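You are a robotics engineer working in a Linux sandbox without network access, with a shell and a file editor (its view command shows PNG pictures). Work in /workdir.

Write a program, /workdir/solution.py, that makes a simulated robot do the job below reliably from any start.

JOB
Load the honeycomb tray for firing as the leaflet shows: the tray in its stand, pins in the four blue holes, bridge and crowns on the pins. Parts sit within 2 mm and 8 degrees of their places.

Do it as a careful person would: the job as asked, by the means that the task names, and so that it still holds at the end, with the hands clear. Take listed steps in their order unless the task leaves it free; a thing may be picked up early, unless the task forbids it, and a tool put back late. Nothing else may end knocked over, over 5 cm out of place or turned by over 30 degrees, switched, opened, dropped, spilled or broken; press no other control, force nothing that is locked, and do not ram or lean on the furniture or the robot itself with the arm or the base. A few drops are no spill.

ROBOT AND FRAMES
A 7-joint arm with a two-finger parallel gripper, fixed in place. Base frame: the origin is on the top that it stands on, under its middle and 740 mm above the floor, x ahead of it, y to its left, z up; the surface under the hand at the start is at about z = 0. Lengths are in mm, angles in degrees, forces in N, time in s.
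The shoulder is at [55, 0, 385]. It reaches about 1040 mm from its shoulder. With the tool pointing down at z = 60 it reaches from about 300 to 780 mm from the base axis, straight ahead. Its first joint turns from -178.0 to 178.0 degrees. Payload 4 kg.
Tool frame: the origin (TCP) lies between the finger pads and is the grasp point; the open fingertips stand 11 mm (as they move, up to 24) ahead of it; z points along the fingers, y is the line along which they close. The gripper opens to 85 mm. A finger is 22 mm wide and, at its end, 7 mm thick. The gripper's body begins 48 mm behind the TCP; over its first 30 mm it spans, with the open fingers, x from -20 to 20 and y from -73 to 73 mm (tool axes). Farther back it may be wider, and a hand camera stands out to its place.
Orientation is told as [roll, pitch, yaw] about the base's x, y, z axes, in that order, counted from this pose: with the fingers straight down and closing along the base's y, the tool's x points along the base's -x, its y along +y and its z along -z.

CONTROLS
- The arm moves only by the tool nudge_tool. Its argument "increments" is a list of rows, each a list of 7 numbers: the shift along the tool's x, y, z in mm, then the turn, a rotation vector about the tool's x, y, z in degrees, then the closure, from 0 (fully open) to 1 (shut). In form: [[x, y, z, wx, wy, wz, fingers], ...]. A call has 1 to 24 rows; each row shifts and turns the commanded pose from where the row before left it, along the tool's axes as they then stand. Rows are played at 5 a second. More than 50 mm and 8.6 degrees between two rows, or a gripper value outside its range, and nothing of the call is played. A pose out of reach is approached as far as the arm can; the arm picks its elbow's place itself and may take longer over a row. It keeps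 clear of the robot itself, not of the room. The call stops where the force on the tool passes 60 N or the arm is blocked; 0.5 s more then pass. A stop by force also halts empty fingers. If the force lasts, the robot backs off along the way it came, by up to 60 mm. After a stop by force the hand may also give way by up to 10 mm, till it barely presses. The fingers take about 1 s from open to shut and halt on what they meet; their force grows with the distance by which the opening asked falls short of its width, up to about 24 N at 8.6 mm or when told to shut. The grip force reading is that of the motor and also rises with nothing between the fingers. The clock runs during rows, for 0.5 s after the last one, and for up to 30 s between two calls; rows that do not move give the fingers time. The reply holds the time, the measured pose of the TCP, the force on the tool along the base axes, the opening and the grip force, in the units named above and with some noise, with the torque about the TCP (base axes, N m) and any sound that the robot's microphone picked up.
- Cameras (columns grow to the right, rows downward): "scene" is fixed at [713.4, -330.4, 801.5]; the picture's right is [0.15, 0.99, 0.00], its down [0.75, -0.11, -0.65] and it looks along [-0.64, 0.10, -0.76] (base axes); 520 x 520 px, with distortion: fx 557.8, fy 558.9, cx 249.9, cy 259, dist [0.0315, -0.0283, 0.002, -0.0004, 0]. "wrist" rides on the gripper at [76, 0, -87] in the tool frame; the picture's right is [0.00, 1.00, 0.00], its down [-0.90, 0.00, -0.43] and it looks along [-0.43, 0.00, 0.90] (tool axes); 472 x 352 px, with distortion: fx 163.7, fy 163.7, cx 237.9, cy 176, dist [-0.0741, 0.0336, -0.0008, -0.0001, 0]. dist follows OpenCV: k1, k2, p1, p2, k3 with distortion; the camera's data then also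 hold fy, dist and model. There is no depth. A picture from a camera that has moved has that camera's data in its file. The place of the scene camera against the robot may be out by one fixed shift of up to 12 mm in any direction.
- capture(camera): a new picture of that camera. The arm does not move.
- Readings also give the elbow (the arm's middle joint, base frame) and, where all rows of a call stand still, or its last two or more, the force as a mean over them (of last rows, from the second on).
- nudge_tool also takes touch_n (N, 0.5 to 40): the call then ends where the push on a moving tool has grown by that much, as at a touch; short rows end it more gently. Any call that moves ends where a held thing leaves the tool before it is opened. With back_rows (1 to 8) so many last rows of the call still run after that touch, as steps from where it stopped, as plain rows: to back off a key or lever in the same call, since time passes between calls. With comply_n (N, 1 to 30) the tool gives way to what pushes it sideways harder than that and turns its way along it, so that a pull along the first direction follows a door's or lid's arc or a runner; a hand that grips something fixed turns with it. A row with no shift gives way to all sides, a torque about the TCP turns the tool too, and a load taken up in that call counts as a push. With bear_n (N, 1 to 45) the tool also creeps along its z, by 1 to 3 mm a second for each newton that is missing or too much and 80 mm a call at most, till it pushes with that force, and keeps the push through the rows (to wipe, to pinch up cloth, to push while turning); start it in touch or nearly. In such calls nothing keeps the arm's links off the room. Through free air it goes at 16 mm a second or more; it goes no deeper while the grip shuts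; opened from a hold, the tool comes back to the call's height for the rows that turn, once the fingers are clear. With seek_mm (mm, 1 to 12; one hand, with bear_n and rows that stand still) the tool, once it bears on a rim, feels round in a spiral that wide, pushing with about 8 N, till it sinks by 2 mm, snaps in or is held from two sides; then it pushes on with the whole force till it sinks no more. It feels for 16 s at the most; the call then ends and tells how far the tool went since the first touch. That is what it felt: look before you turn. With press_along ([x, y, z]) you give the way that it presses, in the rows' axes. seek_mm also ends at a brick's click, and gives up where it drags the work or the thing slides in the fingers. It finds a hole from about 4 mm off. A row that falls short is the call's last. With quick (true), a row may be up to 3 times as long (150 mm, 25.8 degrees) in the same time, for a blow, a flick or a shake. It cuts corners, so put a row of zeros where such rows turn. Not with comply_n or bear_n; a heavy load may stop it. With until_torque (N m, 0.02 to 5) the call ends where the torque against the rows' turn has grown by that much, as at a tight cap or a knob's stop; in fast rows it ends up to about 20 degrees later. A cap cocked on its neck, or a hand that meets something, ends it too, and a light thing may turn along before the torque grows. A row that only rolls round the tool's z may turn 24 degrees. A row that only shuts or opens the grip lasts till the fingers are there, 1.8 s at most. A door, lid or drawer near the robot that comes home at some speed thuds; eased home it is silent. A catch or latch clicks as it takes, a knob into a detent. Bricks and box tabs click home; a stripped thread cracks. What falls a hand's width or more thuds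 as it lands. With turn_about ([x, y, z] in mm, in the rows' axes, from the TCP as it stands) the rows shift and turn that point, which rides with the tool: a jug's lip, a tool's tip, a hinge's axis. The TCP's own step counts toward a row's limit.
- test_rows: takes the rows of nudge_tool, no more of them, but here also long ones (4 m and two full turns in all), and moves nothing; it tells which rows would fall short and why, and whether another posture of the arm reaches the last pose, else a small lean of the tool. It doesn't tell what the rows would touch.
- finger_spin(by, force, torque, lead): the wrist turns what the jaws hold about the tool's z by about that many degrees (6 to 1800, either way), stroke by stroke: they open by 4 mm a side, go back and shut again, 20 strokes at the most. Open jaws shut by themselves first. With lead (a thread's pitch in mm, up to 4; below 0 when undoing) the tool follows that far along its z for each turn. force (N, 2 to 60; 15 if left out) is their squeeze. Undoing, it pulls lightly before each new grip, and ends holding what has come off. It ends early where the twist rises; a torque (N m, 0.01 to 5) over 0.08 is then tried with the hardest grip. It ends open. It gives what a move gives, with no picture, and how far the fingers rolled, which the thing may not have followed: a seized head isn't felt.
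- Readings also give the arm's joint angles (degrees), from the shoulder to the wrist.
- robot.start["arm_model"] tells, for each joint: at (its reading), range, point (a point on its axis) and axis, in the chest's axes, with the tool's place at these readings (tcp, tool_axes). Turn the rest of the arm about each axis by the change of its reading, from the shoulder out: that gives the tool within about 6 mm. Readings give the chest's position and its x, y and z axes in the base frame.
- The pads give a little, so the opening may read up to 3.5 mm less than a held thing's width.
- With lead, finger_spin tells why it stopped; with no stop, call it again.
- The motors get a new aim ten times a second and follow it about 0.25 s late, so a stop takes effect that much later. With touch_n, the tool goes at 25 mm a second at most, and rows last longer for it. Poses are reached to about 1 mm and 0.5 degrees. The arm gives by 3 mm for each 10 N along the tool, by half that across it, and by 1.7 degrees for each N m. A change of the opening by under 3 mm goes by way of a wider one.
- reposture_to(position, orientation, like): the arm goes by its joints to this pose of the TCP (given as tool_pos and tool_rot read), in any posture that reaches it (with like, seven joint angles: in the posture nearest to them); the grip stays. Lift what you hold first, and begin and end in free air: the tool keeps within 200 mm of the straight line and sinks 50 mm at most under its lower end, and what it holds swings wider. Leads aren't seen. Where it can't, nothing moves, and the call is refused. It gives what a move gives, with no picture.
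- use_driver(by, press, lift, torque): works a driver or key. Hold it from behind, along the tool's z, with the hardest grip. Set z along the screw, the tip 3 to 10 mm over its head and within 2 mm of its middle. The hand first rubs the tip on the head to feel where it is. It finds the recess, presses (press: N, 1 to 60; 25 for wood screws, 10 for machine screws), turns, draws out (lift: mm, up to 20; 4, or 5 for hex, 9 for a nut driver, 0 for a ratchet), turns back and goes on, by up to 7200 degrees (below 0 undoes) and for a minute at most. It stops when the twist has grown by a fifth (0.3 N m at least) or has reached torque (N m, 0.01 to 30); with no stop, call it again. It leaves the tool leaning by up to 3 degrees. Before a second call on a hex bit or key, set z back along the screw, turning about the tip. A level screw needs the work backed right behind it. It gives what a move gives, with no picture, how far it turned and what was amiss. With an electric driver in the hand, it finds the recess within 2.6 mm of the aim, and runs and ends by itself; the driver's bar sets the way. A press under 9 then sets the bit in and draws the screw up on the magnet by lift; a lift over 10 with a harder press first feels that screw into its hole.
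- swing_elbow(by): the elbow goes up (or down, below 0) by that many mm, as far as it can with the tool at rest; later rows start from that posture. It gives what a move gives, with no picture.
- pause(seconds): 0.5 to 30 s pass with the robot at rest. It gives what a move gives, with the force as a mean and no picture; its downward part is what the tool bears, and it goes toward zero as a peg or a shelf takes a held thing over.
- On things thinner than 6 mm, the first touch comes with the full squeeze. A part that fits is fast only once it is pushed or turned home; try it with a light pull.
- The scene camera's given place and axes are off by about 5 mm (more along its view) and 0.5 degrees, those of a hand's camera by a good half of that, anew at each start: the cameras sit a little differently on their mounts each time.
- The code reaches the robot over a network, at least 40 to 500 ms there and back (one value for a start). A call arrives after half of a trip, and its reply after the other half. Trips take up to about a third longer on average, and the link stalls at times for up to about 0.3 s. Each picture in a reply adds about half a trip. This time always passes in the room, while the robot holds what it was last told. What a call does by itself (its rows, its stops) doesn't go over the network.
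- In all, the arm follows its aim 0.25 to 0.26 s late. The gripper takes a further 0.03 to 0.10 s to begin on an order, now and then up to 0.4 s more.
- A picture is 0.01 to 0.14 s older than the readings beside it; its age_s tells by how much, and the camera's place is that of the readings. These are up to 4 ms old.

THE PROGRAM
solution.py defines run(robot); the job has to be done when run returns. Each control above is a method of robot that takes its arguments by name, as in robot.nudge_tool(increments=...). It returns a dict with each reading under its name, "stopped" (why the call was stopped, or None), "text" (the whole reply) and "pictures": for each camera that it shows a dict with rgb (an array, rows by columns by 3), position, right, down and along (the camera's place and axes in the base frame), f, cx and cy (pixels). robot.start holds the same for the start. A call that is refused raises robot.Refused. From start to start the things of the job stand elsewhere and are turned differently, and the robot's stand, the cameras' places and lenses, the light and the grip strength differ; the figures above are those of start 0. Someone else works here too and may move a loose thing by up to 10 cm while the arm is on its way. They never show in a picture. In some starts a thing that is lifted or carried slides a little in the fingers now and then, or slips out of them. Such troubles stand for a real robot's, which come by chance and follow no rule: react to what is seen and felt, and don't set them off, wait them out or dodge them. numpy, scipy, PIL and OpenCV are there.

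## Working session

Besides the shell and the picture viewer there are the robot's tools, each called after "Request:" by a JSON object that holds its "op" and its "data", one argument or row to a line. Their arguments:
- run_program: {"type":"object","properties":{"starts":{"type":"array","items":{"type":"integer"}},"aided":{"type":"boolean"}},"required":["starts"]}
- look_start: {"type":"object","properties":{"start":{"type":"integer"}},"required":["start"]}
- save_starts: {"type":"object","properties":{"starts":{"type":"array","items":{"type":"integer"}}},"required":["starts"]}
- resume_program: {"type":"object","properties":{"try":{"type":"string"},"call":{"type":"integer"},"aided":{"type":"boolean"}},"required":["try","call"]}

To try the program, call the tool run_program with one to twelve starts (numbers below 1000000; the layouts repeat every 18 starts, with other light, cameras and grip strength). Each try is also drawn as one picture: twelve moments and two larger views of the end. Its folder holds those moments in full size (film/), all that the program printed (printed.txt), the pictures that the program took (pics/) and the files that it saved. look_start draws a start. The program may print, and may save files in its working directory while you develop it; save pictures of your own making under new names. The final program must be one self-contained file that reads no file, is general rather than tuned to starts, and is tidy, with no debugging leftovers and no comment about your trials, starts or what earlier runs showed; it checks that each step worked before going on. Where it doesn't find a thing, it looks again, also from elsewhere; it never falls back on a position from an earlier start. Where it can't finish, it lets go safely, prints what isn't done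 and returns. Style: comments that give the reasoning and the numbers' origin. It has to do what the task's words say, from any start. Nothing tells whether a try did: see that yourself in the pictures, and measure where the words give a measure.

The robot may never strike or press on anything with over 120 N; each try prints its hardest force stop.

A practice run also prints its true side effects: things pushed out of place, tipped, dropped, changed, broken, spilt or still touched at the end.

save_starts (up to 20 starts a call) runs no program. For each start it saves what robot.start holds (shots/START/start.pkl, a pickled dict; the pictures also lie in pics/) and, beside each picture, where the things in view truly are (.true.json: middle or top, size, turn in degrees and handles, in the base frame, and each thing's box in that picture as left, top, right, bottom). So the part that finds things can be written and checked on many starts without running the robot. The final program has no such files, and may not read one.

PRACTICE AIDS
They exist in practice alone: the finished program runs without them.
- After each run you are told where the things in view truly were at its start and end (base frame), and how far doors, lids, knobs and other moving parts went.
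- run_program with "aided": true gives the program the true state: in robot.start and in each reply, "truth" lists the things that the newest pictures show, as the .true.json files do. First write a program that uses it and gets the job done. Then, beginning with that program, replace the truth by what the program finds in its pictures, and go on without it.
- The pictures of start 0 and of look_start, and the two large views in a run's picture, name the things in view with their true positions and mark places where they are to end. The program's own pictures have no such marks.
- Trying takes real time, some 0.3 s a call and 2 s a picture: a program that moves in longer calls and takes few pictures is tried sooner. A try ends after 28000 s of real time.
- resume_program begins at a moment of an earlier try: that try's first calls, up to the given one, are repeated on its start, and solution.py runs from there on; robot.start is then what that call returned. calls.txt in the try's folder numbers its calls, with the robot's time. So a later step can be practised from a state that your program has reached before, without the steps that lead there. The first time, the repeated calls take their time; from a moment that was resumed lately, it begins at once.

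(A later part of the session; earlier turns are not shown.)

```bash
cd /workdir && cat dev/p2.py
```

```text
# ---------------------------------------------------------------- the things, in mm
# Sizes are the parts' own, measured in close pictures of them and of the leaflet.

BOARD_HALF = (200.0, 75.0)
BOARD_TOP = 6.0
LEAFLET_HALF, LEAFLET_TOP = 210.0, 275.0
LEAFLET_LEAN = 27.0                     # backward, from the vertical
STAND_RADIUS = 46.0
POCKET_HALF, POCKET_CUT = 28.7, 7.2     # the stand's pocket; two corners on its +y side are cut
POCKET_MID = 24.7                       # height of the middle of the pocket's wall
POCKET_FLOOR = 22.0
TRAY_HALF, TRAY_THICK = 28.0, 13.0
PITCH = 6.0
HOLES = np.array([[x, y, 0.0] for y in np.arange(-21, 22, PITCH) for x in np.arange(-21, 22, PITCH)])
BLUE_HOLES = np.array([[9.0, 15, 0], [-9, 15, 0], [15, -15, 0], [-15, -15, 0]])

# A "tooth" is a crown or the bridge. A crown's length lies across the board, on its post and on
# its pin; the bridge's lies along it.
Kind = collections.namedtuple("Kind", "name length width")
PIN, CROWN, BRIDGE = Kind("pin", 25.0, 4.8), Kind("crown", 9.6, 8.0), Kind("bridge", 26.0, 9.8)
PIN_FOOT = 7.5                          # the narrow end, which goes into a hole
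PIN_STANDS = PIN.length - PIN_FOOT      # above the tray
PIN_TOP = 32.0                          # of a pin in its socket
TOOTH_HIGH = 9.0
TOOTH_RIM = 14.0                        # lower edge of a tooth on its posts
POST_FLOOR = TOOTH_RIM - 1.5            # the fingers' floor round a tooth that is still on its post
TOOTH_SINKS = 6.0                       # how far a pin reaches up into a tooth
CROWN_FLATS = 10.0                      # a crown's ends are blunt points, with flats at this angle

# The leaflet's steps after the tray, each with its blue holes: four pins, the bridge on the close
# pair by the cut corners, and a crown on each of the others.
LOADS = [(PIN, [0]), (PIN, [1]), (PIN, [2]), (PIN, [3]), (BRIDGE, [0, 1]), (CROWN, [2]), (CROWN, [3])]


# ---------------------------------------------------------------- pictures

class Frame:
    """A position and three axes (columns)."""

    def __init__(self, pos, axes):
        self.pos, self.axes = np.array(pos, float), axes

    @classmethod
    def level(cls, pos, yaw=0.0):
        return cls(pos, turn(UP * yaw))

    @property
    def yaw(self):
        return bearing(self.axes[:, 0])

    def outer(self, points):
        return self.pos + np.asarray(points) @ self.axes.T

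    def inner(self, points):
        return (np.asarray(points) - self.pos) @ self.axes

    def times(self, other):
        return Frame(self.outer(other.pos), self.axes @ other.axes)

    def inverse(self):
        return Frame(-self.pos @ self.axes, self.axes.T)

    def moved(self, shift=(0, 0, 0), rotation=(0, 0, 0)):
        """Shifted and turned along its own axes."""
        return Frame(self.outer(shift), self.axes @ turn(rotation))


def camera_of(picture):
    axes = np.column_stack([picture["right"], picture["down"], picture["along"]])
    return Frame(picture["position"], Rotation.from_matrix(axes).as_matrix())


def grid(half, step):
    """Points of a plane, row by row, round its origin; half is a number or (x, y)."""
    xs, ys = (np.arange(-h + step / 2, h, step) for h in np.broadcast_to(half, 2))
    x, y = np.meshgrid(xs, ys)
    return np.dstack([x, y, np.zeros_like(x)])


class View:
    """A picture, its lens and its camera's place."""

    def __init__(self, picture, camera=None, tool=None):
        self.rgb = picture["rgb"].astype(np.float32)
        self.camera, self.tool = camera or camera_of(picture), tool
        self.focal = np.array([picture["f"], picture.get("fy", picture["f"])])
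        self.centre = np.array([picture["cx"], picture["cy"]])
        self.dist = picture.get("dist", np.zeros(5))

    def pixels(self, points, camera=None):
        local = (camera or self.camera).inner(points)
        depth = np.maximum(local[..., 2], 1.0)
        x, y = local[..., 0] / depth, local[..., 1] / depth
        k1, k2, p1, p2, k3 = self.dist
        r = np.minimum(x * x + y * y, 5.0)          # the lens polynomial holds only in the picture
        gain = 1 + r * (k1 + r * (k2 + r * k3))
        bent = [x * gain + 2 * p1 * x * y + p2 * (r + 2 * x * x),
                y * gain + p1 * (r + 2 * y * y) + 2 * p2 * x * y]
        return np.stack(bent, -1) * self.focal + self.centre

    def colours(self, points):
        at = self.pixels(points).astype(np.float32)
        return np.maximum(cv2.remap(self.rgb, at[..., 0], at[..., 1], cv2.INTER_CUBIC), 0)

    def plan(self, frame, half, step):
        """The picture laid flat on the frame's xy plane, to scale."""
        return self.colours(frame.outer(grid(half, step)))


def blur(image, sigma):
    return cv2.GaussianBlur(image.astype(np.float32), (0, 0), sigma)


def light(rgb):
    """Brightness as a logarithm, so that differences do not depend on the exposure."""
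    return np.log(rgb.mean(-1) + 8)


def warmth(rgb):
    """Yellow against blue, as a logarithm: a colour cast only adds a constant."""
    return np.log(rgb[..., :2].mean(-1) + 8) - np.log(rgb[..., 2] + 8)


def peak(score):
    return np.unravel_index(np.argmax(score), score.shape)


def correlate(image, pattern, least):
    """Normalised correlation that fades where the image varies by less than 'least'."""
    pattern = (pattern - pattern.mean()) / pattern.std() / pattern.size
    flat = np.full_like(pattern, 1 / pattern.size)
    match, mean, square = (cv2.matchTemplate(a, b, cv2.TM_CCORR)
                           for a, b in ((image, pattern), (image, flat), (image * image, flat)))
    return match / np.sqrt(np.maximum(square - mean * mean, 0) + least ** 2)


def find_board(view, around, half, yaws, step):
    """The board is a rectangle bluer than the table along all four of its edges.
    Gives its frame and the share of its outline that shows this."""
    best = (-np.inf, None)
    along, across = (round(h / step) for h in BOARD_HALF)
    gap = max(1, round(3 / step))
    for yaw in yaws:
        frame = Frame.level([*around[:2], BOARD_TOP], yaw)
        warm = blur(warmth(view.plan(frame, half, step)), 0.7 * gap)
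        # 0.1 is about half the step in warmth from board to table; tanh keeps stronger edges,
        # of other things, from counting for more
        rise_x = np.tanh((np.roll(warm, -gap, 1) - np.roll(warm, gap, 1)) / 0.1)
        rise_y = np.tanh((np.roll(warm, -gap, 0) - np.roll(warm, gap, 0)) / 0.1)
        ends, sides = cv2.blur(rise_x, (1, 2 * across + 1)), cv2.blur(rise_y, (2 * along + 1, 1))
        score = (np.roll(ends, -along, 1) - np.roll(ends, along, 1)
                 + np.roll(sides, -across, 0) - np.roll(sides, across, 0)) / 4
        score[:across] = score[-across:] = score[:, :along] = score[:, -along:] = -1
        at = peak(score)
        if score[at] > best[0]:
            best = (score[at], frame.moved(grid(half, step)[at]))
    return best[1], best[0]


def find_leaflet(view, board):
    """The leaflet's foot is the nearest long straight edge beyond which the table turns paper
    white. Gives a frame in the middle of that edge, its y pointing into the leaflet, or None."""
    found, half, step = [], (160.0, 330.0), 2.0
    for yaw in board.yaw + np.r_[np.arange(-30, 31, 1.5), np.arange(150, 211, 1.5)]:
        frame = Frame.level([*board.pos[:2], 0], yaw)
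        rgb = view.plan(frame, half, step)
        blue = np.log(rgb[..., 2] + 8)
        rise = np.clip((blue[3:] - blue[:-3]) / 0.15, -1, 1) * (rgb[:-3].mean(-1) > 35)
        score, ys = rise.mean(1), grid(half, step)[1:-2, 0, 1]
        score[ys < BOARD_HALF[1] + 15] = 0
        found += [(score[i], ys[i], frame) for i in np.flatnonzero(score > 0.45)]
    if not found:
        return None
    top = max(score for score, _, _ in found)
    nearest = min(y for score, y, _ in found if score > 0.75 * top)
    _, y, frame = max((f for f in found if f[1] < nearest + 8), key=lambda f: f[0])
    # The middle is where the leaflet's length covers the most of that edge; the dark fingers hide some.
    blue = np.log(view.plan(frame.moved([0, y, 0]), (400.0, 10.0), step)[..., 2] + 8)
    rise = np.clip((blue[-5:].max(0) - blue[:2].mean(0)) / 0.15, 0, 1)
    seen = blue.min(0) > np.median(blue[0]) - 0.4
    cover = np.convolve((rise - 0.6) * seen, np.ones(round(2 * LEAFLET_HALF / step)), "valid")
    return frame.moved([(np.argmax(cover) - len(cover) // 2) * step, y, 0], [-LEAFLET_LEAN, 0, 0])


def spot_tray(view, around, half, allowed):
    """The tray in a picture from afar, where only its rim and blue holes show: the best fit of
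    its pattern, in brightness and warmth, among the allowed places, and how good it is (to 1)."""
    fine, step, inner = 0.25, 2.0, TRAY_HALF - 1
    x, y, _ = np.moveaxis(grid(inner, fine), -1, 0)
    hole = (abs(x % PITCH - 3) < 1.85) & (abs(y % PITCH - 3) < 1.85) & (abs(x) < 24) & (abs(y) < 24)
    blue = np.any([(abs(x - bx) < 3) & (abs(y - by) < 3) for bx, by, _ in BLUE_HOLES], 0)
    size, best = round(2 * inner / step), (-np.inf, None)
    bright, warm = (cv2.resize(blur(layer, 2 / fine), (size, size), interpolation=cv2.INTER_AREA)
                    for layer in (1.0 - (hole | blue), 1.0 - blue))
    for yaw in range(0, 360, 10):
        frame = Frame.level([*around[:2], TRAY_THICK + 3], yaw)
        rgb, middles = view.plan(frame, half, step), frame.outer(grid(half - inner + step / 2, step))
        score = (correlate(blur(np.log(rgb[..., 0] + 8), 0.7), bright, 0.04)
                 + correlate(blur(warmth(rgb), 0.7), warm, 0.02)) / 2 * allowed(middles)
        at = peak(score)
        if score[at] > best[0]:
            best = (score[at], middles[at])
    return best[1], best[0]


def see_holes(view, tray):
    """The holes that show, and their pixels. Each hole's offset is the phase of the darkness
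    in its cell; darkness is clipped so that lit and unlit hole walls count alike."""
    step, cell = 0.25, 24
    red = view.plan(tray, 27.0, step)[..., 0]
    top = blur(cv2.dilate(red, np.ones((cell + 1, cell + 1))), 10)
    dark = np.clip(1 - red / (top + 1), 0.1, 0.5)[12:-12, 12:-12]
    cells = dark.reshape(8, cell, 8, cell).transpose(0, 2, 1, 3).reshape(64, cell, cell)
    wave = np.exp(2j * np.pi * np.arange(-3 + step / 2, 3, step) / PITCH) / cell
    phases = np.column_stack([cells.mean(1) @ wave, cells.mean(2) @ wave])
    shows = abs(phases).min(1) > 0.02
    offsets = np.column_stack([np.angle(phases) * PITCH / (2 * np.pi), np.zeros(64)])
    return HOLES[shows], view.pixels(tray.outer((HOLES + offsets)[shows]))


def fit_pose(view, frame, points, pixels):
    """The frame, moved so that these of its points fall on these pixels, and the median miss."""
    fit = least_squares(lambda x: (view.pixels(frame.moved(x[:3], x[3:]).outer(points)) - pixels).ravel(),
                        np.zeros(6), loss="soft_l1", f_scale=0.3, max_nfev=40)
    return frame.moved(fit.x[:3], fit.x[3:]), np.median(abs(fit.fun))


class Sighting:
    """The tray's full pose from one close picture and a guess good to 2 mm, with the holes that
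    gave it. A good fit misses them by about 0.15 px."""

    def __init__(self, view, tray):
        self.view, self.tray, self.miss = view, tray, np.inf
        for _ in range(4):
            self.holes, self.pixels = see_holes(view, self.tray)
            if len(self.holes) < 30:
                self.miss = np.inf
                break
            self.tray, self.miss = fit_pose(view, self.tray, self.holes, self.pixels)
        self.good = self.miss < 0.4


def spots(level, step, radius, least):
    """The cells where the level peaks and tops all of a ring round it by 'least', best first."""
    size = round(radius / step)
    ring = cv2.circle(np.zeros((2 * size + 1,) * 2, np.uint8), (size, size), size, 1)
    lead = level - cv2.dilate(level, ring)
    cells = np.argwhere((lead > least) & (level == cv2.dilate(level, np.ones((size + 1,) * 2))))
    return sorted(map(tuple, cells), key=lambda cell: -lead[cell])


def sight_tray(view, plane, half):
    """The tray near this frame, at any yaw and tilt, or None. Its blue holes are cool spots in
    warm surroundings, and their trapezium fits only one way round."""
    step, model = 0.5, np.column_stack([BLUE_HOLES[:, :2], np.ones(4)])
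    cool = -blur(warmth(view.plan(plane, half, step)), 1.5 / step)
    marks = [grid(half, step)[cell] for cell in spots(cool, step, 7.5, 0.08)[:6]]
    sightings = []
    for four in map(np.array, itertools.permutations(marks, 4)):
        affine = np.linalg.lstsq(model, four, rcond=None)[0]
        left, scales, right = np.linalg.svd(affine[:2, :2])
        if (abs(model @ affine - four).max() > 1.5 or np.linalg.det(affine[:2, :2]) < 0
                or scales[0] > 1.5 or scales[1] < 0.55):
            continue
        flat = plane.moved(affine[2], UP * bearing((left @ right)[0]))
        # a flat thing tilted toward or away from the camera looks much alike: try both
        for tilt in (0, 25, -25):
            guess = flat.moved(rotation=tilt * np.array([*left[:, 0], 0]))
            guess = fit_pose(view, guess, BLUE_HOLES, view.pixels(plane.outer(four)))[0]
            sightings.append(Sighting(view, guess))
    return min((s for s in sightings if s.good), key=lambda s: s.miss, default=None)


def pocket_outline():
    """Points along the pocket's walls, clear of the corners, and the outward normal at each."""
    h, c = POCKET_HALF, POCKET_HALF - POCKET_CUT
    corners = np.array([[-h, -h, 0], [h, -h, 0], [h, c, 0], [c, h, 0], [-c, h, 0], [-h, c, 0]])
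    points, normals = [], []
    for start, end in zip(corners, np.roll(corners, -1, 0)):
        way, length = unit(end - start), np.linalg.norm(end - start)
        for distance in np.linspace(2.5, length - 2.5, max(6, int(length / 2.5))):
            points.append(start + way * distance)
            normals.append(np.cross(way, UP))
    return np.array(points), np.array(normals)


def fit_pocket(view, guess):
    """Seen from above its middle, the pocket's walls are thin dark lines. Gives the pocket's
    level frame, +y toward the cut corners, or None."""
    points, normals = pocket_outline()
    step, half, best = 0.5, 44.0, (-np.inf, None)
    pattern = np.zeros((128, 128), np.float32)
    for column, row, _ in np.round((points + 32) / step - 0.5).astype(int):
        pattern[row, column] = 1
    pattern = blur(pattern, 1.5)
    for yaw in (quarter + small for quarter in (0, 90, 180, 270) for small in (-3, 0, 3)):
        frame = guess.moved(rotation=UP * yaw)
        image = light(view.plan(frame, half, step))
        lines = cv2.morphologyEx(image, cv2.MORPH_BLACKHAT, np.ones((9, 9)))
        score = cv2.matchTemplate(np.minimum(lines, 0.25), pattern, cv2.TM_CCOEFF_NORMED)
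        row, col = peak(score)
        if score[row, col] > best[0]:
            best = (score[row, col], frame.moved([col * step + 32 - half, row * step + 32 - half, 0]))
    pocket, across = best[1], np.arange(-3.0, 3.01, 0.1)
    for _ in range(3):
        lines = pocket.outer(points[:, None] + normals[:, None] * across[:, None])
        profiles = cv2.blur(light(view.colours(lines)), (5, 1))
        depth = np.minimum(profiles[:, :-24], profiles[:, 24:]) - profiles[:, 12:-12]
        offset, strength = across[12:-12][depth.argmax(1)], depth.max(1)
        use = strength > 0.06
        if use.sum() < 0.45 * len(points):
            return None
        # unknowns: shift, turn (radians) and the walls' common offset, which takes up depth errors
        design = np.column_stack([normals[:, :2], np.cross(points, normals)[:, 2], np.ones(len(points))])
        x = least_squares(lambda x: (design @ x - offset)[use], np.zeros(4), loss="cauchy", f_scale=0.2).x
        pocket = pocket.moved([x[0], x[1], 0], UP * np.degrees(x[2]))
    pocket.info = (best[0], use.mean(), x[3], np.median(abs(design @ x - offset)[use]))  #DBG
    return pocket if np.median(abs(design @ x - offset)[use]) < 0.3 else None


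def calibrate(nominal, groups):
    """Fits the hand camera's mount to groups of sightings in which the tray lay still. Gives the
    mount, the tray's last pose, and whether all agree. Errors are scaled by what is usual: 0.5 px
    for a hole, 0.17 mm for a reading of the tool, and for the mount 0.3 degrees, 2.5 mm sideways
    and 4 mm along its view."""
    sightings = [(number, s) for number, group in enumerate(groups) for s in group]
    first_jitter = 6 + 6 * len(groups)

    def unpack(x):
        frames = [nominal] + [group[-1].tray for group in groups]
        return [frame.moved(d[:3], d[3:]) for frame, d in zip(frames, x[:first_jitter].reshape(-1, 6))]

    def errors(x):
        mount, *trays = unpack(x)
        parts = [x[:3] / [2.5, 2.5, 4.0], x[3:6] / 0.3, x[first_jitter:] / 0.17]
        for (number, s), jitter in zip(sightings, x[first_jitter:].reshape(-1, 3)):
            camera = Frame(s.view.tool.pos + jitter, s.view.tool.axes).times(mount)
            parts.append((s.view.pixels(trays[number].outer(s.holes), camera) - s.pixels).ravel() / 0.5)
        return np.concatenate(parts)

    fit = least_squares(errors, np.zeros(first_jitter + 3 * len(sightings)), method="lm")
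    mount, *trays = unpack(fit.x)
    last = fit.fun[-sightings[-1][1].pixels.size:]
    agrees = np.abs(fit.x[first_jitter:]).max() < 0.8 and np.median(abs(last)) < 1.0
    return mount, trays[-1], agrees


def weighted_middle(weight, points):
    return np.tensordot(weight, points, 2) / weight.sum()


def find_pin_tops(view, frame, half):
    """The tops of upright pins in the frame's plane. In blue light such a top is a small spot,
    brighter than the holder or the yellow tray 4.5 mm round it."""
    step, tops = 0.25, []
    points, blue = frame.outer(grid(half, step)), view.plan(frame, half, step)[..., 2]
    for row, col in spots(blur(np.log(blue + 8), 0.7 / step), step, 4.5, 0.2):
        near = np.s_[max(row - 12, 0):row + 13, max(col - 12, 0):col + 13]
        top = weighted_middle(np.maximum(blue[near] - 0.75 * blue[near].max(), 0), points[near])
        if all(np.linalg.norm(top - other) > 8 for other in tops):      # else a glint on its side
            tops.append(top)
    return tops


def has_pin(view, tray, hole):
    """Whether a pin's top shows over this hole. A pin leans by up to 1.5 mm in its hole."""
    top = tray.moved(hole + UP * PIN_STANDS)
    return any(np.linalg.norm(pin - top.pos) < 2.5 for pin in find_pin_tops(view, top, 9.0))


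def has_tooth(view, tray, hole):
    """Whether a tooth hides the pin in this hole. Porcelain is about 0.05 less warm than the
    tray; a bare pin or a blue hole is 0.2 less."""
    plain = np.median(warmth(view.plan(tray, 24.0, 0.5)))
    over = warmth(view.plan(tray.moved(hole + UP * PIN_STANDS), (3.0, 3.5), 0.5))
    return np.percentile(over, 15) > plain - 0.12


def find_shapes(level, frame, half, step, least):
    """The patches of a plan in which the level tops 'least', if they lie whole within it. Gives
    for each its frame (x along its length), its length, its width and its level summed over it."""
    points, shapes = grid(half, step), []
    count, labels, stats, _ = cv2.connectedComponentsWithStats((level > least).astype(np.uint8))
    for label in range(1, count):
        left, top, wide, high, area = stats[label]
        if min(left, top, level.shape[1] - left - wide, level.shape[0] - top - high) < 1 or area * step ** 2 < 12:
            continue
        inside = labels == label
        # The outline runs at about half the patch's own level, however bright that is.
        weight = np.clip(level / np.percentile(level[inside], 75), 0.3, 0.6) - 0.3
        weight *= cv2.dilate(inside.astype(np.uint8), np.ones((5, 5)))
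        middle = weighted_middle(weight, points)
        spread = (points - middle)[..., :2]
        sizes, ways = np.linalg.eigh(weighted_middle(weight, spread[..., None] * spread[..., None, :]))
        width, length = np.sqrt(13 * sizes)              # 12 for a rectangle, 16 for an ellipse
        yaw = wrap(bearing(ways[:, 1]), 180.0)
        shapes.append((frame.moved(middle, UP * yaw), length, width, level[inside].sum() * step ** 2))
    return shapes


def disc(radius, step):
    return cv2.getStructuringElement(cv2.MORPH_ELLIPSE, (2 * round(radius / step) + 1,) * 2)


def pin_outline(view, frame, half, step):
    """A plan that is 1 on a lying pin and 0 round it. A pin is a narrow ridge, bright in blue; it is
    scaled by its own brightness nearby, because the hand may shade one end."""
    blue = blur(np.log(view.plan(frame, half, step)[..., 2] + 8), 0.3 / step)
    ridge = cv2.morphologyEx(blue, cv2.MORPH_TOPHAT, disc(4, step))
    return ridge / np.maximum(cv2.dilate(ridge, disc(4, step)), 0.3)


def find_on_board(view, frame, half, kind):
    """Frames of the teeth or lying pins of this kind whose middles are in the frame's plane.
    Porcelain is yellow against the blue-grey board; the measure is linear in the colours, so that
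    blur does not shift the outline."""
    step = 0.25
    if kind is PIN:
        level, least = pin_outline(view, frame, half, step), 0.5
    else:
        rgb = view.plan(frame, half, step)
        rgb /= np.median(rgb.reshape(-1, 3), 0)
        level, least = blur(rgb[..., :2].mean(-1) - rgb[..., 2], 0.5 / step), 0.15
    return [part for part, length, width, _ in find_shapes(level, frame, half, step, least)
            if abs(length - kind.length) < 4.5 and abs(width - kind.width) < 3]


def find_new(before, after, frame, half):
    """What has turned brighter or warmer between two pictures from one place, as (amount, frame).
    It must also stand out from what lies round it, which a shadow that has gone does not. Blurring
    by 2 mm takes out the tray's holes, and 1 mm of leeway the edges that shift between pictures."""
    def layers(view):
        rgb = blur(np.log(view.plan(frame, half, step) + 8), 2 / step)
        return np.dstack([rgb, 1.5 * (rgb[..., 0] - rgb[..., 2])])

    step = 0.5
    old, new = layers(before), layers(after)
    gain = new - cv2.dilate(old, disc(1, step)) - np.median(new - old, (0, 1))
    level = np.minimum(gain, cv2.morphologyEx(new, cv2.MORPH_TOPHAT, np.ones((41, 41)))).max(-1)
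    for view in (before, after):        # leave out the fingers' half, and the blur from the picture's edges
        column, row = np.moveaxis(view.pixels(frame.outer(grid(half, step))), -1, 0)
        level[(row > view.centre[1]) | (row < 8) | (column < 8) | (column > view.rgb.shape[1] - 9)] = 0
    return [(amount, part) for part, length, _, amount in find_shapes(level, frame, half, step, 0.06)
            if length < 1.5 * BRIDGE.length]


def pin_way(view, pin):
    """The bearing of a lying pin's foot: the way round in which its silhouette fits better."""
    step = 0.25
    x, y, _ = np.moveaxis(grid((15.0, 4.0), step), -1, 0)
    radius = np.interp(x, [-12.5, -4, 5, 5.1, 12.5], [1.6, 2.4, 2.4, 1.5, 1.5], left=0, right=0)
    silhouette = blur(abs(y) < radius, 0.6 / step)
    fits = [correlate(pin_outline(view, pin.moved(rotation=UP * way), (17.0, 8.0), step), silhouette, 0.01).max()
            for way in (0, 180)]
    say("   pin fits", fits)  #DBG
    return pin.yaw + 180.0 * np.argmax(fits)


def tooth_way(view, tooth, kind, any_way):
    """The bearing from a lying tooth's cusps to its rim, or None if it stands upright. From above,
    an upright tooth has grooves all round its middle, a lying one a single notch between its cusps,
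    and one on its cusps a dark hollow; any way suits that, as long as it is across a bridge."""
    step = 0.25
    ends = [tooth.moved([x, 0, 3]) for x in ((9, -9) if kind is BRIDGE else (0,))]
    turns = np.array([90, 270]) if kind is BRIDGE else np.arange(0, 360, 5)
    points = grid(6.0, step)
    radius = np.linalg.norm(points, axis=-1)
    top = np.mean([light(view.plan(end, 6.0, step)) for end in ends], 0)
    hollow = top[abs(radius - 3.25) < 0.25].mean() - top[radius < 1.5].mean()
    dark = cv2.morphologyEx(top, cv2.MORPH_BLACKHAT, disc(1.75, step))
    grooves = min(dark[(radius < 3) & (points @ heading(side) > 0.8)].mean() for side in range(0, 360, 15))
    say("   stance hollow", hollow, "grooves", 100 * grooves)  #DBG
    if hollow > 0.14:                   # 0.25 or more on its cusps, else 0.05 or less
        return min(tooth.yaw + turns, key=lambda way: abs(wrap(way - any_way)))
    if grooves > 0.011:                 # about 0.04 upright, under 0.009 lying
        return None

    def notch(angle):
        strip = np.mean([light(view.plan(end.moved(2.9 * heading(angle), UP * angle), (1.25, 2.625), step))
                         for end in ends], 0)
        return cv2.morphologyEx(strip, cv2.MORPH_BLACKHAT, np.ones((15, 1)))[6:-6].mean()

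    return tooth.yaw + max(turns, key=notch) + 180.0
```

```bash
cd /workdir && sed -n 1,390p dev/p3.py
```

```text
# ---------------------------------------------------------------- the job

# Spheres (x, y, z, radius) round the gripper, the camera and the wrist; 20 mm will do round a finger.
BODY = np.array([[0, 48, -58, 30], [0, -48, -58, 30], [0, 0, -110, 50], [78, 0, -97, 34],
                 [0, 0, -200, 60], [0, 0, -300, 70]], float)
CARRY = 95.0            # height of the TCP between places: a held pin clears the loaded tray by 6 mm
CLOSE = 185.0           # height of the camera for close pictures, which puts the TCP just above CARRY
STRIPS = (0, -105, 105, -210)   # along the board, the middles of the strips that one close picture covers
FLAT = 70.0             # the lean at which the gripper's 75 mm body still clears the board by 10 mm
TRIES = 8


class Job:
    def __init__(self, robot):
        self.robot, self.hand = robot, Hand(robot)
        self.nominal = self.tool.inverse().times(camera_of(robot.start["pictures"]["wrist"]))
        self.mount, self.groups = self.nominal, []      # the camera's calibration, and what gave it
        self.leaflet = self.board = self.tray = self.seat = None
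        self.holders = {PIN: [], CROWN: [], BRIDGE: []}  # where the small parts were found
        self.handled = []                               # where the fingers have gone for them
        self.tray_grasps = []                           # where the tray lay, and the grasp tried there
        self.before = {}                                # by strip, a picture with no fallen part in it
        self.seated, self.missing = False, list(LOADS)

    @property
    def tool(self):
        return Frame(self.hand.pos, self.hand.axes)

    # ------------------------------------------------------------ moving and looking

    def leaflet_gap(self, points):
        """How far each point is before the leaflet, above it, or past its ends, known to 12 mm."""
        if not self.leaflet:
            return np.full(len(points), np.inf)
        x, y, _ = self.leaflet.inner(points).T
        return np.max([-y, points[:, 2] - LEAFLET_TOP, abs(x) - LEAFLET_HALF - 12], 0)

    def margin(self, pos, axes, opening=FULL_OPENING):
        """The least of the hand's distances, in mm or degrees, from the leaflet and from the
        arm's limits. The last joint turns about 150 degrees either way with ease."""
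        hull = np.vstack([[0, opening / 2, 0, 20], [0, -opening / 2, 0, 20], BODY])
        gaps = self.leaflet_gap(Frame(pos, axes).outer(hull[:, :3])) - hull[:, 3]
        return min(gaps.min(), self.hand.room(pos, axes), 150 - abs(self.hand.twist(pos, axes)))

    def is_in_sight(self, view, points):
        """Whether the points lie neither behind nor under the leaflet, give or take 8 mm. What seems
        to lie there is only drawn on it."""
        if not self.leaflet:
            return True
        eye, (x, y, _) = self.leaflet.inner(view.camera.pos), np.moveaxis(self.leaflet.inner(points), -1, 0)
        crossing = x + (eye[0] - x) * y / np.maximum(y - eye[1], 1)
        return (y < 8) | (np.minimum(abs(x), abs(crossing)) > LEAFLET_HALF + 8)

    def gap(self, points, floor):
        """The least level distance from the points to anything that stands above this height."""
        things = [(self.hand.shoulder, 110.0), (self.seat.pos - UP * TRAY_THICK, STAND_RADIUS)]
        things += [(pin.pos, 7.0) for pin in self.holders[PIN]]
        things += [(tooth.pos - UP * TOOTH_HIGH / 2, kind.length / 2)
                   for kind in (CROWN, BRIDGE) for tooth in self.holders[kind]]
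        if self.seated:
            things += [(point, 11.0) for point in self.tray.outer(grid(28.5, 19.0)).reshape(-1, 3)]
            things += [(self.tray.outer(BLUE_HOLES[hole] + UP * PIN_STANDS), kind.width / 2)
                       for kind, holes in LOADS if (kind, holes) not in self.missing for hole in holes]
        gaps = [np.linalg.norm((points - top)[..., :2], axis=-1).min() - radius
                for top, radius in things if top[2] > floor + 2]
        # The board is higher than a pin that lies beside it; the tray is tall enough to be gripped there.
        if self.seated and floor < BOARD_TOP:
            gaps.append(self.off_board(points).min())
        return min(gaps)

    def off_board(self, points):
        """How far the points are outside the board's outline; below 0 inside it."""
        return (abs(self.board.inner(points)[..., :2]) - BOARD_HALF).max(-1)

    def is_clear(self, poses):
        """Whether the way through the poses is no tighter than its two ends."""
        frame = self.tool
        needed = min(0, self.margin(*poses[-1]), self.margin(frame.pos, frame.axes)) - 5
        for row in self.hand.rows_to(poses, 30.0):
            frame = frame.moved(row[:3], row[3:])
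            if self.margin(frame.pos, frame.axes) < needed:
                return False
        return True

    def travel(self, pos, axes):
        """To this pose, but no lower than CARRY: straight if that is clear, else by way of the
        board's middle, where the hand has room to turn if it is upright."""
        hand = self.hand
        hand.rise(CARRY)
        if self.board and not hand.holding and hand.is_contorted():
            # A move by the joints may sink by 50 mm and swing the hand about, so it is made up high.
            hand.rise(2 * CARRY)
            hand.straighten(np.array([*self.board.pos[:2], 2.5 * CARRY]))
        pos = np.array([*pos[:2], max(pos[2], CARRY)])
        way = [(pos, axes)]
        if self.board and not self.is_clear(way):
            hub = np.array([*self.board.pos[:2], max(pos[2], hand.pos[2], 130)])
            way = [(hub, tool_axes(split_axes(end)[0])) for end in (hand.axes, axes)] + way
        hand.move(*way)

    def view(self, camera="wrist"):
        picture = self.robot.capture(camera=camera)["pictures"][camera]
        if camera == "scene":
            return View(picture)
        LOG.append((sys._getframe(2 if sys._getframe(1).f_code.co_name == "look" else 1).f_code.co_name, picture, dict(self.hand.state, call=len(CALLS), truth=CALLS[-1][2].get("truth")), self.mount.pos, self.mount.axes))  #DBG
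        return View(picture, self.tool.times(self.mount), self.tool)

    def look(self, over, height, yaw, lean=0.0):
        """A picture with the camera over this place, the hand as near this yaw and lean as is clear.
        As a last resort, close to the robot, the camera stands farther out."""
        def pose(change, more, out):
            axes = tool_axes(yaw + change, lean + more)
            eye = np.array([*over[:2], height + 1.5 * more]) - out * heading(self.hand.easy_yaw(over))
            return eye - axes @ self.mount.pos, axes

        def worth(choice):
            return 100 * min(self.margin(*pose(*choice)), 5) - abs(choice[0]) - 5 * choice[1] - 10 * choice[2]

        pos, axes = pose(*max(itertools.product(range(-180, 180, 15), (0, 10, 20), (0, 40, 80, 120)), key=worth))
        self.travel(pos, axes)
        if pos[2] < CARRY - 5:
            self.hand.move((pos, axes))
        return self.view()

    def easy(self, frame):
        """Of the two ways along the frame's x, the one that suits the last joint."""
        yaw = self.hand.easy_yaw(frame.pos)
        return yaw + wrap(frame.yaw - yaw, 180.0)

    # ------------------------------------------------------------ finding things

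    def far_views(self):
        """The fixed camera's picture, then pictures from above the leaflet's height, round the robot."""
        hand = self.hand
        hand.move((hand.pos + UP * max(0, LEAFLET_TOP + 45 - hand.pos[2]), hand.axes))
        yield self.view("scene")
        start = bearing(hand.pos - hand.shoulder)
        for change in (0, 35, 70, 35, 0, -35, -70):
            yield self.look(hand.shoulder + 500 * heading(start + change), 420, start + change + 180)

    def find_board(self):
        """Roughly from afar, then with the leaflet from above. The whole board scores 0.55 to 0.8."""
        for view in self.far_views():
            camera = view.camera
            aim = camera.pos - camera.axes[:, 2] * camera.pos[2] / camera.axes[2, 2]
            rough, score = find_board(view, aim, 450.0, range(0, 180, 3), 5.0)
            say("board", rough.pos, rough.yaw, score)  #DBG
            if score < 0.45 or np.linalg.norm(rough.pos) > 700:
                continue
            yaw = self.easy(rough)
            view = self.look(rough.pos - 100 * heading(yaw), 410, yaw)
            # The arm may have hidden one end of the board, so allow for half its length.
            board, score = find_board(view, rough.pos, (420.0, 130.0), yaw + np.arange(-5, 5.1, 0.5), 2.0)
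            say("board", board.pos, board.yaw, score)  #DBG
            if score > 0.45:
                self.board, self.leaflet = board, find_leaflet(view, board)
                for along in (0, -200):
                    self.leaflet = self.leaflet or find_leaflet(
                        self.look(board.outer([along, 0, 0]), 410, yaw), board)
                say("leaflet", self.leaflet and (board.inner(self.leaflet.pos), self.leaflet.yaw))  #DBG
                return
        raise Trouble("the firing board was not found")

    def sight(self, view, plane, half):
        """Looks for the tray in a close picture. Each sighting also improves the camera's
        calibration; one that disagrees with the last ones means that the tray has moved."""
        sighting = sight_tray(view, plane, half)
        if sighting is None:
            say("   no sighting")  #DBG
            return False
        agrees = bool(self.groups) and np.linalg.norm(sighting.tray.pos - self.groups[-1][-1].tray.pos) < 14
        if agrees:
            groups = self.groups[:-1] + [self.groups[-1] + [sighting]]
            mount, tray, agrees = calibrate(self.nominal, groups)
        if not agrees:
            groups = [group for group in self.groups if len(group) > 1] + [[sighting]]
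            mount, tray, _ = calibrate(self.nominal, groups)
        self.groups, self.mount, self.tray = groups, mount, tray
        say("   mount", [len(g) for g in groups], self.mount.pos, turn_of(self.nominal.axes.T @ self.mount.axes), "tray",  #DBG
            self.tray.pos, self.tray.yaw, tilt_to(self.tray.axes[:, 2]))  #DBG
        return True

    def study_tray(self, around):
        """Sights the tray from above and from three sides: turning the hand shows where the
        camera sits beside the tool's axis, leaning it shows where along it."""
        easy = self.hand.easy_yaw(around)
        if not self.sight(self.look(around - 40 * heading(easy), CLOSE + 20, easy), Frame.level(around), 110.0):
            return False
        for change, lean, back in ((100, 0, 0), (-100, 0, 0), (0, 25, 110)):
            over = self.tray.pos - back * heading(easy + change)
            self.sight(self.look(over, CLOSE - lean, easy + change, lean), self.tray, 70.0)
        return len(self.groups[-1]) >= 3

    def find_tray(self):
        """Where it was last, else anywhere in reach. From afar the tray scores 0.55 to 0.85, other
        things about 0.3."""
        def allowed(points):
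            return (np.linalg.norm(points, axis=-1) < 760) & self.is_in_sight(view, points)

        if self.tray and self.study_tray(self.tray.pos):
            return
        for x, y in ((-100, 0), (-200, -120), (50, -120), (-200, 80)):
            over = self.board.outer([x, y, 0])
            for camera in ("wrist", "scene"):
                view = self.look(over, 410, self.board.yaw) if camera == "wrist" else self.view(camera)
                around, likeness = spot_tray(view, self.board.outer([-60, 0, 0]), 340.0, allowed)
                say("tray?", camera, around, likeness)  #DBG
                if likeness > 0.4 and self.study_tray(around):
                    return
        raise Trouble("the tray was not found")

    def find_seat(self):
        """Where the tray's top belongs: the mean of two sights of the stand's pocket, which is
        looked for in the board's middle first and then along it."""
        for along in (0, -60, 60, -120, 120):
            guess, found = Frame.level([*self.board.outer([along, 0, 0])[:2], POCKET_MID], self.board.yaw), []
            for change in (0, 90, -60):
                pocket = fit_pocket(self.look(guess.pos, CLOSE, self.board.yaw + change), guess)
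                say("   pocket", pocket and (pocket.pos, pocket.yaw, np.array(pocket.info)))  #DBG
                if pocket is None and not found and change:
                    break
                for other in found if pocket else []:
                    if np.linalg.norm(pocket.pos - other.pos) < 2 and abs(wrap(pocket.yaw - other.yaw)) < 2:
                        middle = (pocket.pos + other.pos)[:2] / 2
                        return Frame.level([*middle, POCKET_FLOOR + TRAY_THICK],
                                           other.yaw + wrap(pocket.yaw - other.yaw) / 2)
                if pocket:
                    guess, found = pocket, found + [pocket]
        raise Trouble("the stand's pocket was not found")

    def find_holders(self):
        """Scans the board, on both sides of the stand, for the small parts in their holders, and
        scans it again from other places if any is lacking."""
        for along in (110, -105, -165, 80, 130, -75, -135):
            over = self.board.outer([along, 0, 0])
            view = self.look(over, CLOSE, self.board.yaw)
            teeth, tops = (Frame.level([*over[:2], z], self.board.yaw) for z in (TOOTH_RIM + TOOTH_HIGH / 2, PIN_TOP))
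            found = [(kind, part) for kind in (BRIDGE, CROWN) for part in find_on_board(view, teeth, (70, 65), kind)]
            found += [(PIN, Frame.level(top)) for top in find_pin_tops(view, tops, (50, 65))]
            for kind, part in found:
                taken = [other.pos for parts in self.holders.values() for other in parts]
                if (all(np.linalg.norm((part.pos - other)[:2]) > 15 for other in taken)
                        and np.linalg.norm((part.pos - self.seat.pos)[:2]) > STAND_RADIUS + 10
                        and self.off_board(part.pos) < -8):
                    self.holders[kind].append(part)
            if all(len(parts) >= sum(k is kind for k, _ in LOADS) for kind, parts in self.holders.items()):
                break
        say("holders", *[(k.name, [BF.inner(p.pos) for p in parts]) for k, parts in self.holders.items()])  #DBG

    # ------------------------------------------------------------ the tray

    def tray_grasp(self, failed):
        """The tool's pose in the tray's frame: of four sides and a few leans, the one that keeps
        farthest from limits, pins and the stand, both where the tray lies and at its seat. A side
        that has failed at this place loses 8 mm of its claim, and that very grasp 3 mm more."""
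        fingers = np.array([[x, y, 0] for x in (-FINGER_HALF, 0, FINGER_HALF) for y in (-41, -33, 33, 41)])

        def grasp(quarter, lean):
            # The fingers' lowest corner stays 3 mm above the tray's underside.
            axes, depth = tool_axes(quarter, lean), TRAY_THICK - 3 - FINGER_HALF * abs(np.sin(np.radians(lean)))
            return Frame(-UP * depth - axes @ fingertip(2 * TRAY_HALF), axes)

        def worth(choice):
            here, there = (frame.times(grasp(*choice)) for frame in (self.tray, self.seat))
            least = min(self.margin(here.pos, here.axes), self.margin(there.pos, there.axes),
                        self.gap(here.outer(fingers), self.tray.pos[2] - TRAY_THICK))
            penalty = sum(8 * (other[0] == choice[0]) + 3 * (other == choice) for other in failed)
            return min(least, 10) - 0.3 * abs(choice[1]) - abs(self.hand.twist(there.pos, there.axes)) / 100 - penalty

        choice = max(itertools.product((0, 90, 180, 270), range(-32, 25, 8)), key=worth)
        say("grasp", choice, worth(choice))  #DBG
        self.tray_grasps.append((self.tray.pos, choice))
        return grasp(*choice)

    def carry_tray(self, goal):
        """To the goal, by the shortest way that does not lead over pins or porcelain."""
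        fragile = np.array([part.pos[:2] for parts in self.holders.values() for part in parts]).reshape(-1, 2)
        start = self.hand.pos

        def cost(via):
            total = 0.0
            for a, b in ((start, via), (via, goal.pos)):
                gaps = np.linalg.norm(np.linspace(a, b, 20)[:, None, :2] - fragile, axis=2).min(1, initial=48)
                total += np.linalg.norm(b - a) * (1 + (48 - gaps).mean() / 4)
            return total

        vias = [np.array([*p[:2], goal.pos[2]]) for p in self.board.outer(grid((260, 160), 20)).reshape(-1, 3)]
        tilt = split_axes(goal.axes)[1]
        twist = (self.hand.twist(start, self.hand.axes) + self.hand.twist(goal.pos, goal.axes)) / 2
        for via in sorted(vias + [(start + goal.pos) / 2], key=cost)[:40]:
            way = [(via, turn(tilt) @ tool_axes(self.hand.easy_yaw(via) + twist)), (goal.pos, goal.axes)]
            if self.is_clear(way):
                return self.hand.move(*way, step=20.0)
        self.travel(goal.pos, goal.axes)

    def is_in_pocket(self):
        """Only in the pocket does the tray lie level at this height, and its cut corners let it in
        only one way round. On the pocket's wall it would be 5 mm higher, or tilted by 5 degrees."""
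        off, tilt = self.tray.pos[2] - POCKET_FLOOR - TRAY_THICK, np.linalg.norm(tilt_to(self.tray.axes[:, 2]))
        say("seated?", self.seat and self.seat.inner(self.tray.pos), tilt)  #DBG
        return abs(off) < 2 and tilt < 2.5

    def move_tray(self):
        """Takes the tray, which has just been sighted, and lowers it into the pocket."""
        failed = [choice for place, choice in self.tray_grasps if np.linalg.norm(place - self.tray.pos) < 4]
        hand, grasp = self.hand, self.tray_grasp(failed)
        goal = self.tray.times(grasp)
        hand.open(2 * TRAY_HALF + 12)
        self.travel(goal.pos, goal.axes)
        # Someone may have moved it meanwhile: look from over it, and again with the fingers round it.
        if not self.sight(self.view(), self.tray, 70.0) or len(self.groups[-1]) == 1:
            raise Retry("the tray is no longer where it was")
        goal = self.tray.times(grasp)
        hand.settle(np.zeros(3), goal.pos, goal.axes, 1.0)
        if not hand.lower(goal.pos[2] + 14, 4.0) and hand.pos[2] < goal.pos[2] + 17:
            hand.lower(goal.pos[2])
        if hand.pos[2] > goal.pos[2] + 3:
            raise Retry("the fingers did not get down round the tray")
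        # A steeply leant camera may not resolve the holes; at a second try the grip's width has to do.
        between = sight_tray(self.view(), self.tray, 45.0)
        tray = between.tray if between else self.tray
        if not (between or failed) or np.linalg.norm(tray.pos - self.tray.pos) > 4:
            raise Retry("the tray is not seen between the fingers")
        hand.take(2 * TRAY_HALF, 16)
        in_hand = self.tool.inverse().times(tray)
        say("tray gripped", hand.width, hand.state["finger_force"], hand.pos - goal.pos, hand.state["contact_force"])  #DBG

        # Carried with its underside 12 mm above the pins; it may slide, so it is measured on arrival.
        goal = self.seat.moved(UP * (PIN_TOP + 12 - POCKET_FLOOR)).times(in_hand.inverse())
        try:
            hand.lift(goal.pos[2])
            self.carry_tray(goal)
        finally:
            self.tray = self.tool.times(in_hand)        # if it slips out, the search begins here
        held = sight_tray(self.view(), self.tray, 45.0)
        if held:
            say("in hand", in_hand.pos, self.tool.inverse().times(held.tray).pos)  #DBG
            in_hand = self.tool.inverse().times(held.tray)
        goal, underside = self.seat.times(in_hand.inverse()), in_hand.outer(-UP * TRAY_THICK)
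        hand.settle(underside, self.seat.pos, goal.axes, 1.0)
        hand.lower(goal.pos[2] + 8, 4.0)
        # The pocket is 5 mm deep with 0.7 mm of play. The fingertips meet its wall with the tray
        # 3 mm in, and it sinks the rest when they open.
        for miss in ((0, 0), (0.7, 0), (-0.7, 0), (0, 0.7), (0, -0.7)):
            hand.rise(goal.pos[2] + 8)
            hand.settle(underside, self.seat.outer([*miss, 0]), goal.axes, 0.4)
            hand.lower(goal.pos[2] - 4)
            say("tray down", self.tool.times(in_hand).pos - self.seat.pos, hand.state["contact_force"])  #DBG
            if hand.pos[2] < goal.pos[2] + 3.6:
                break
        hand.open(2 * TRAY_HALF + 12)
        self.tray = self.tool.times(in_hand)

    def load_tray(self):
        self.find_tray()
        if not self.is_in_pocket():
            # A tray that lies on the stand hides the pocket; then the last sight of it has to do.
            if not (self.seat and self.tray.pos[2] > BOARD_TOP + TRAY_THICK + 3
                    and np.linalg.norm((self.tray.pos - self.seat.pos)[:2]) < STAND_RADIUS + TRAY_HALF):
                self.seat = self.find_seat()
            if np.linalg.norm((self.seat.pos - self.board.pos)[:2]) < 12:
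                # A stand in the board's middle, seen from close by, shows the board's place better.
                self.board = Frame.level([*self.seat.pos[:2], BOARD_TOP],
                                         self.board.yaw + wrap(self.seat.yaw - self.board.yaw, 90.0))
            if not any(self.holders.values()):
                self.find_holders()
            self.move_tray()
            self.find_tray()
            if not self.is_in_pocket():
                raise Retry("the tray does not sit in the pocket")
        self.tray = self.seat = Frame.level(self.tray.pos, self.tray.yaw)
        self.before = {along: self.look_at_strip(along) for along in STRIPS}
        self.seated = True

    # ------------------------------------------------------------ handling small parts

    def reach(self, tip, aim, axes, early):
        """Brings this point of the fingertips down to the aim, or until they touch no more than
        'early' above it."""
        hand, goal = self.hand, aim - axes @ tip
        self.travel(goal, axes)
        if hand.lower(goal[2] + 26, 5.0):
            raise Retry("the hand met something above the part")
        hand.settle(tip, aim, axes, 0.7)
        if hand.lower(goal[2], 2.0):
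            say("   floor at", BF.inner(self.tool.outer(tip)), hand.state["contact_force"])  #DBG
            if hand.pos[2] > goal[2] + early:
                raise Retry("the fingers met something on their way to the part")
```

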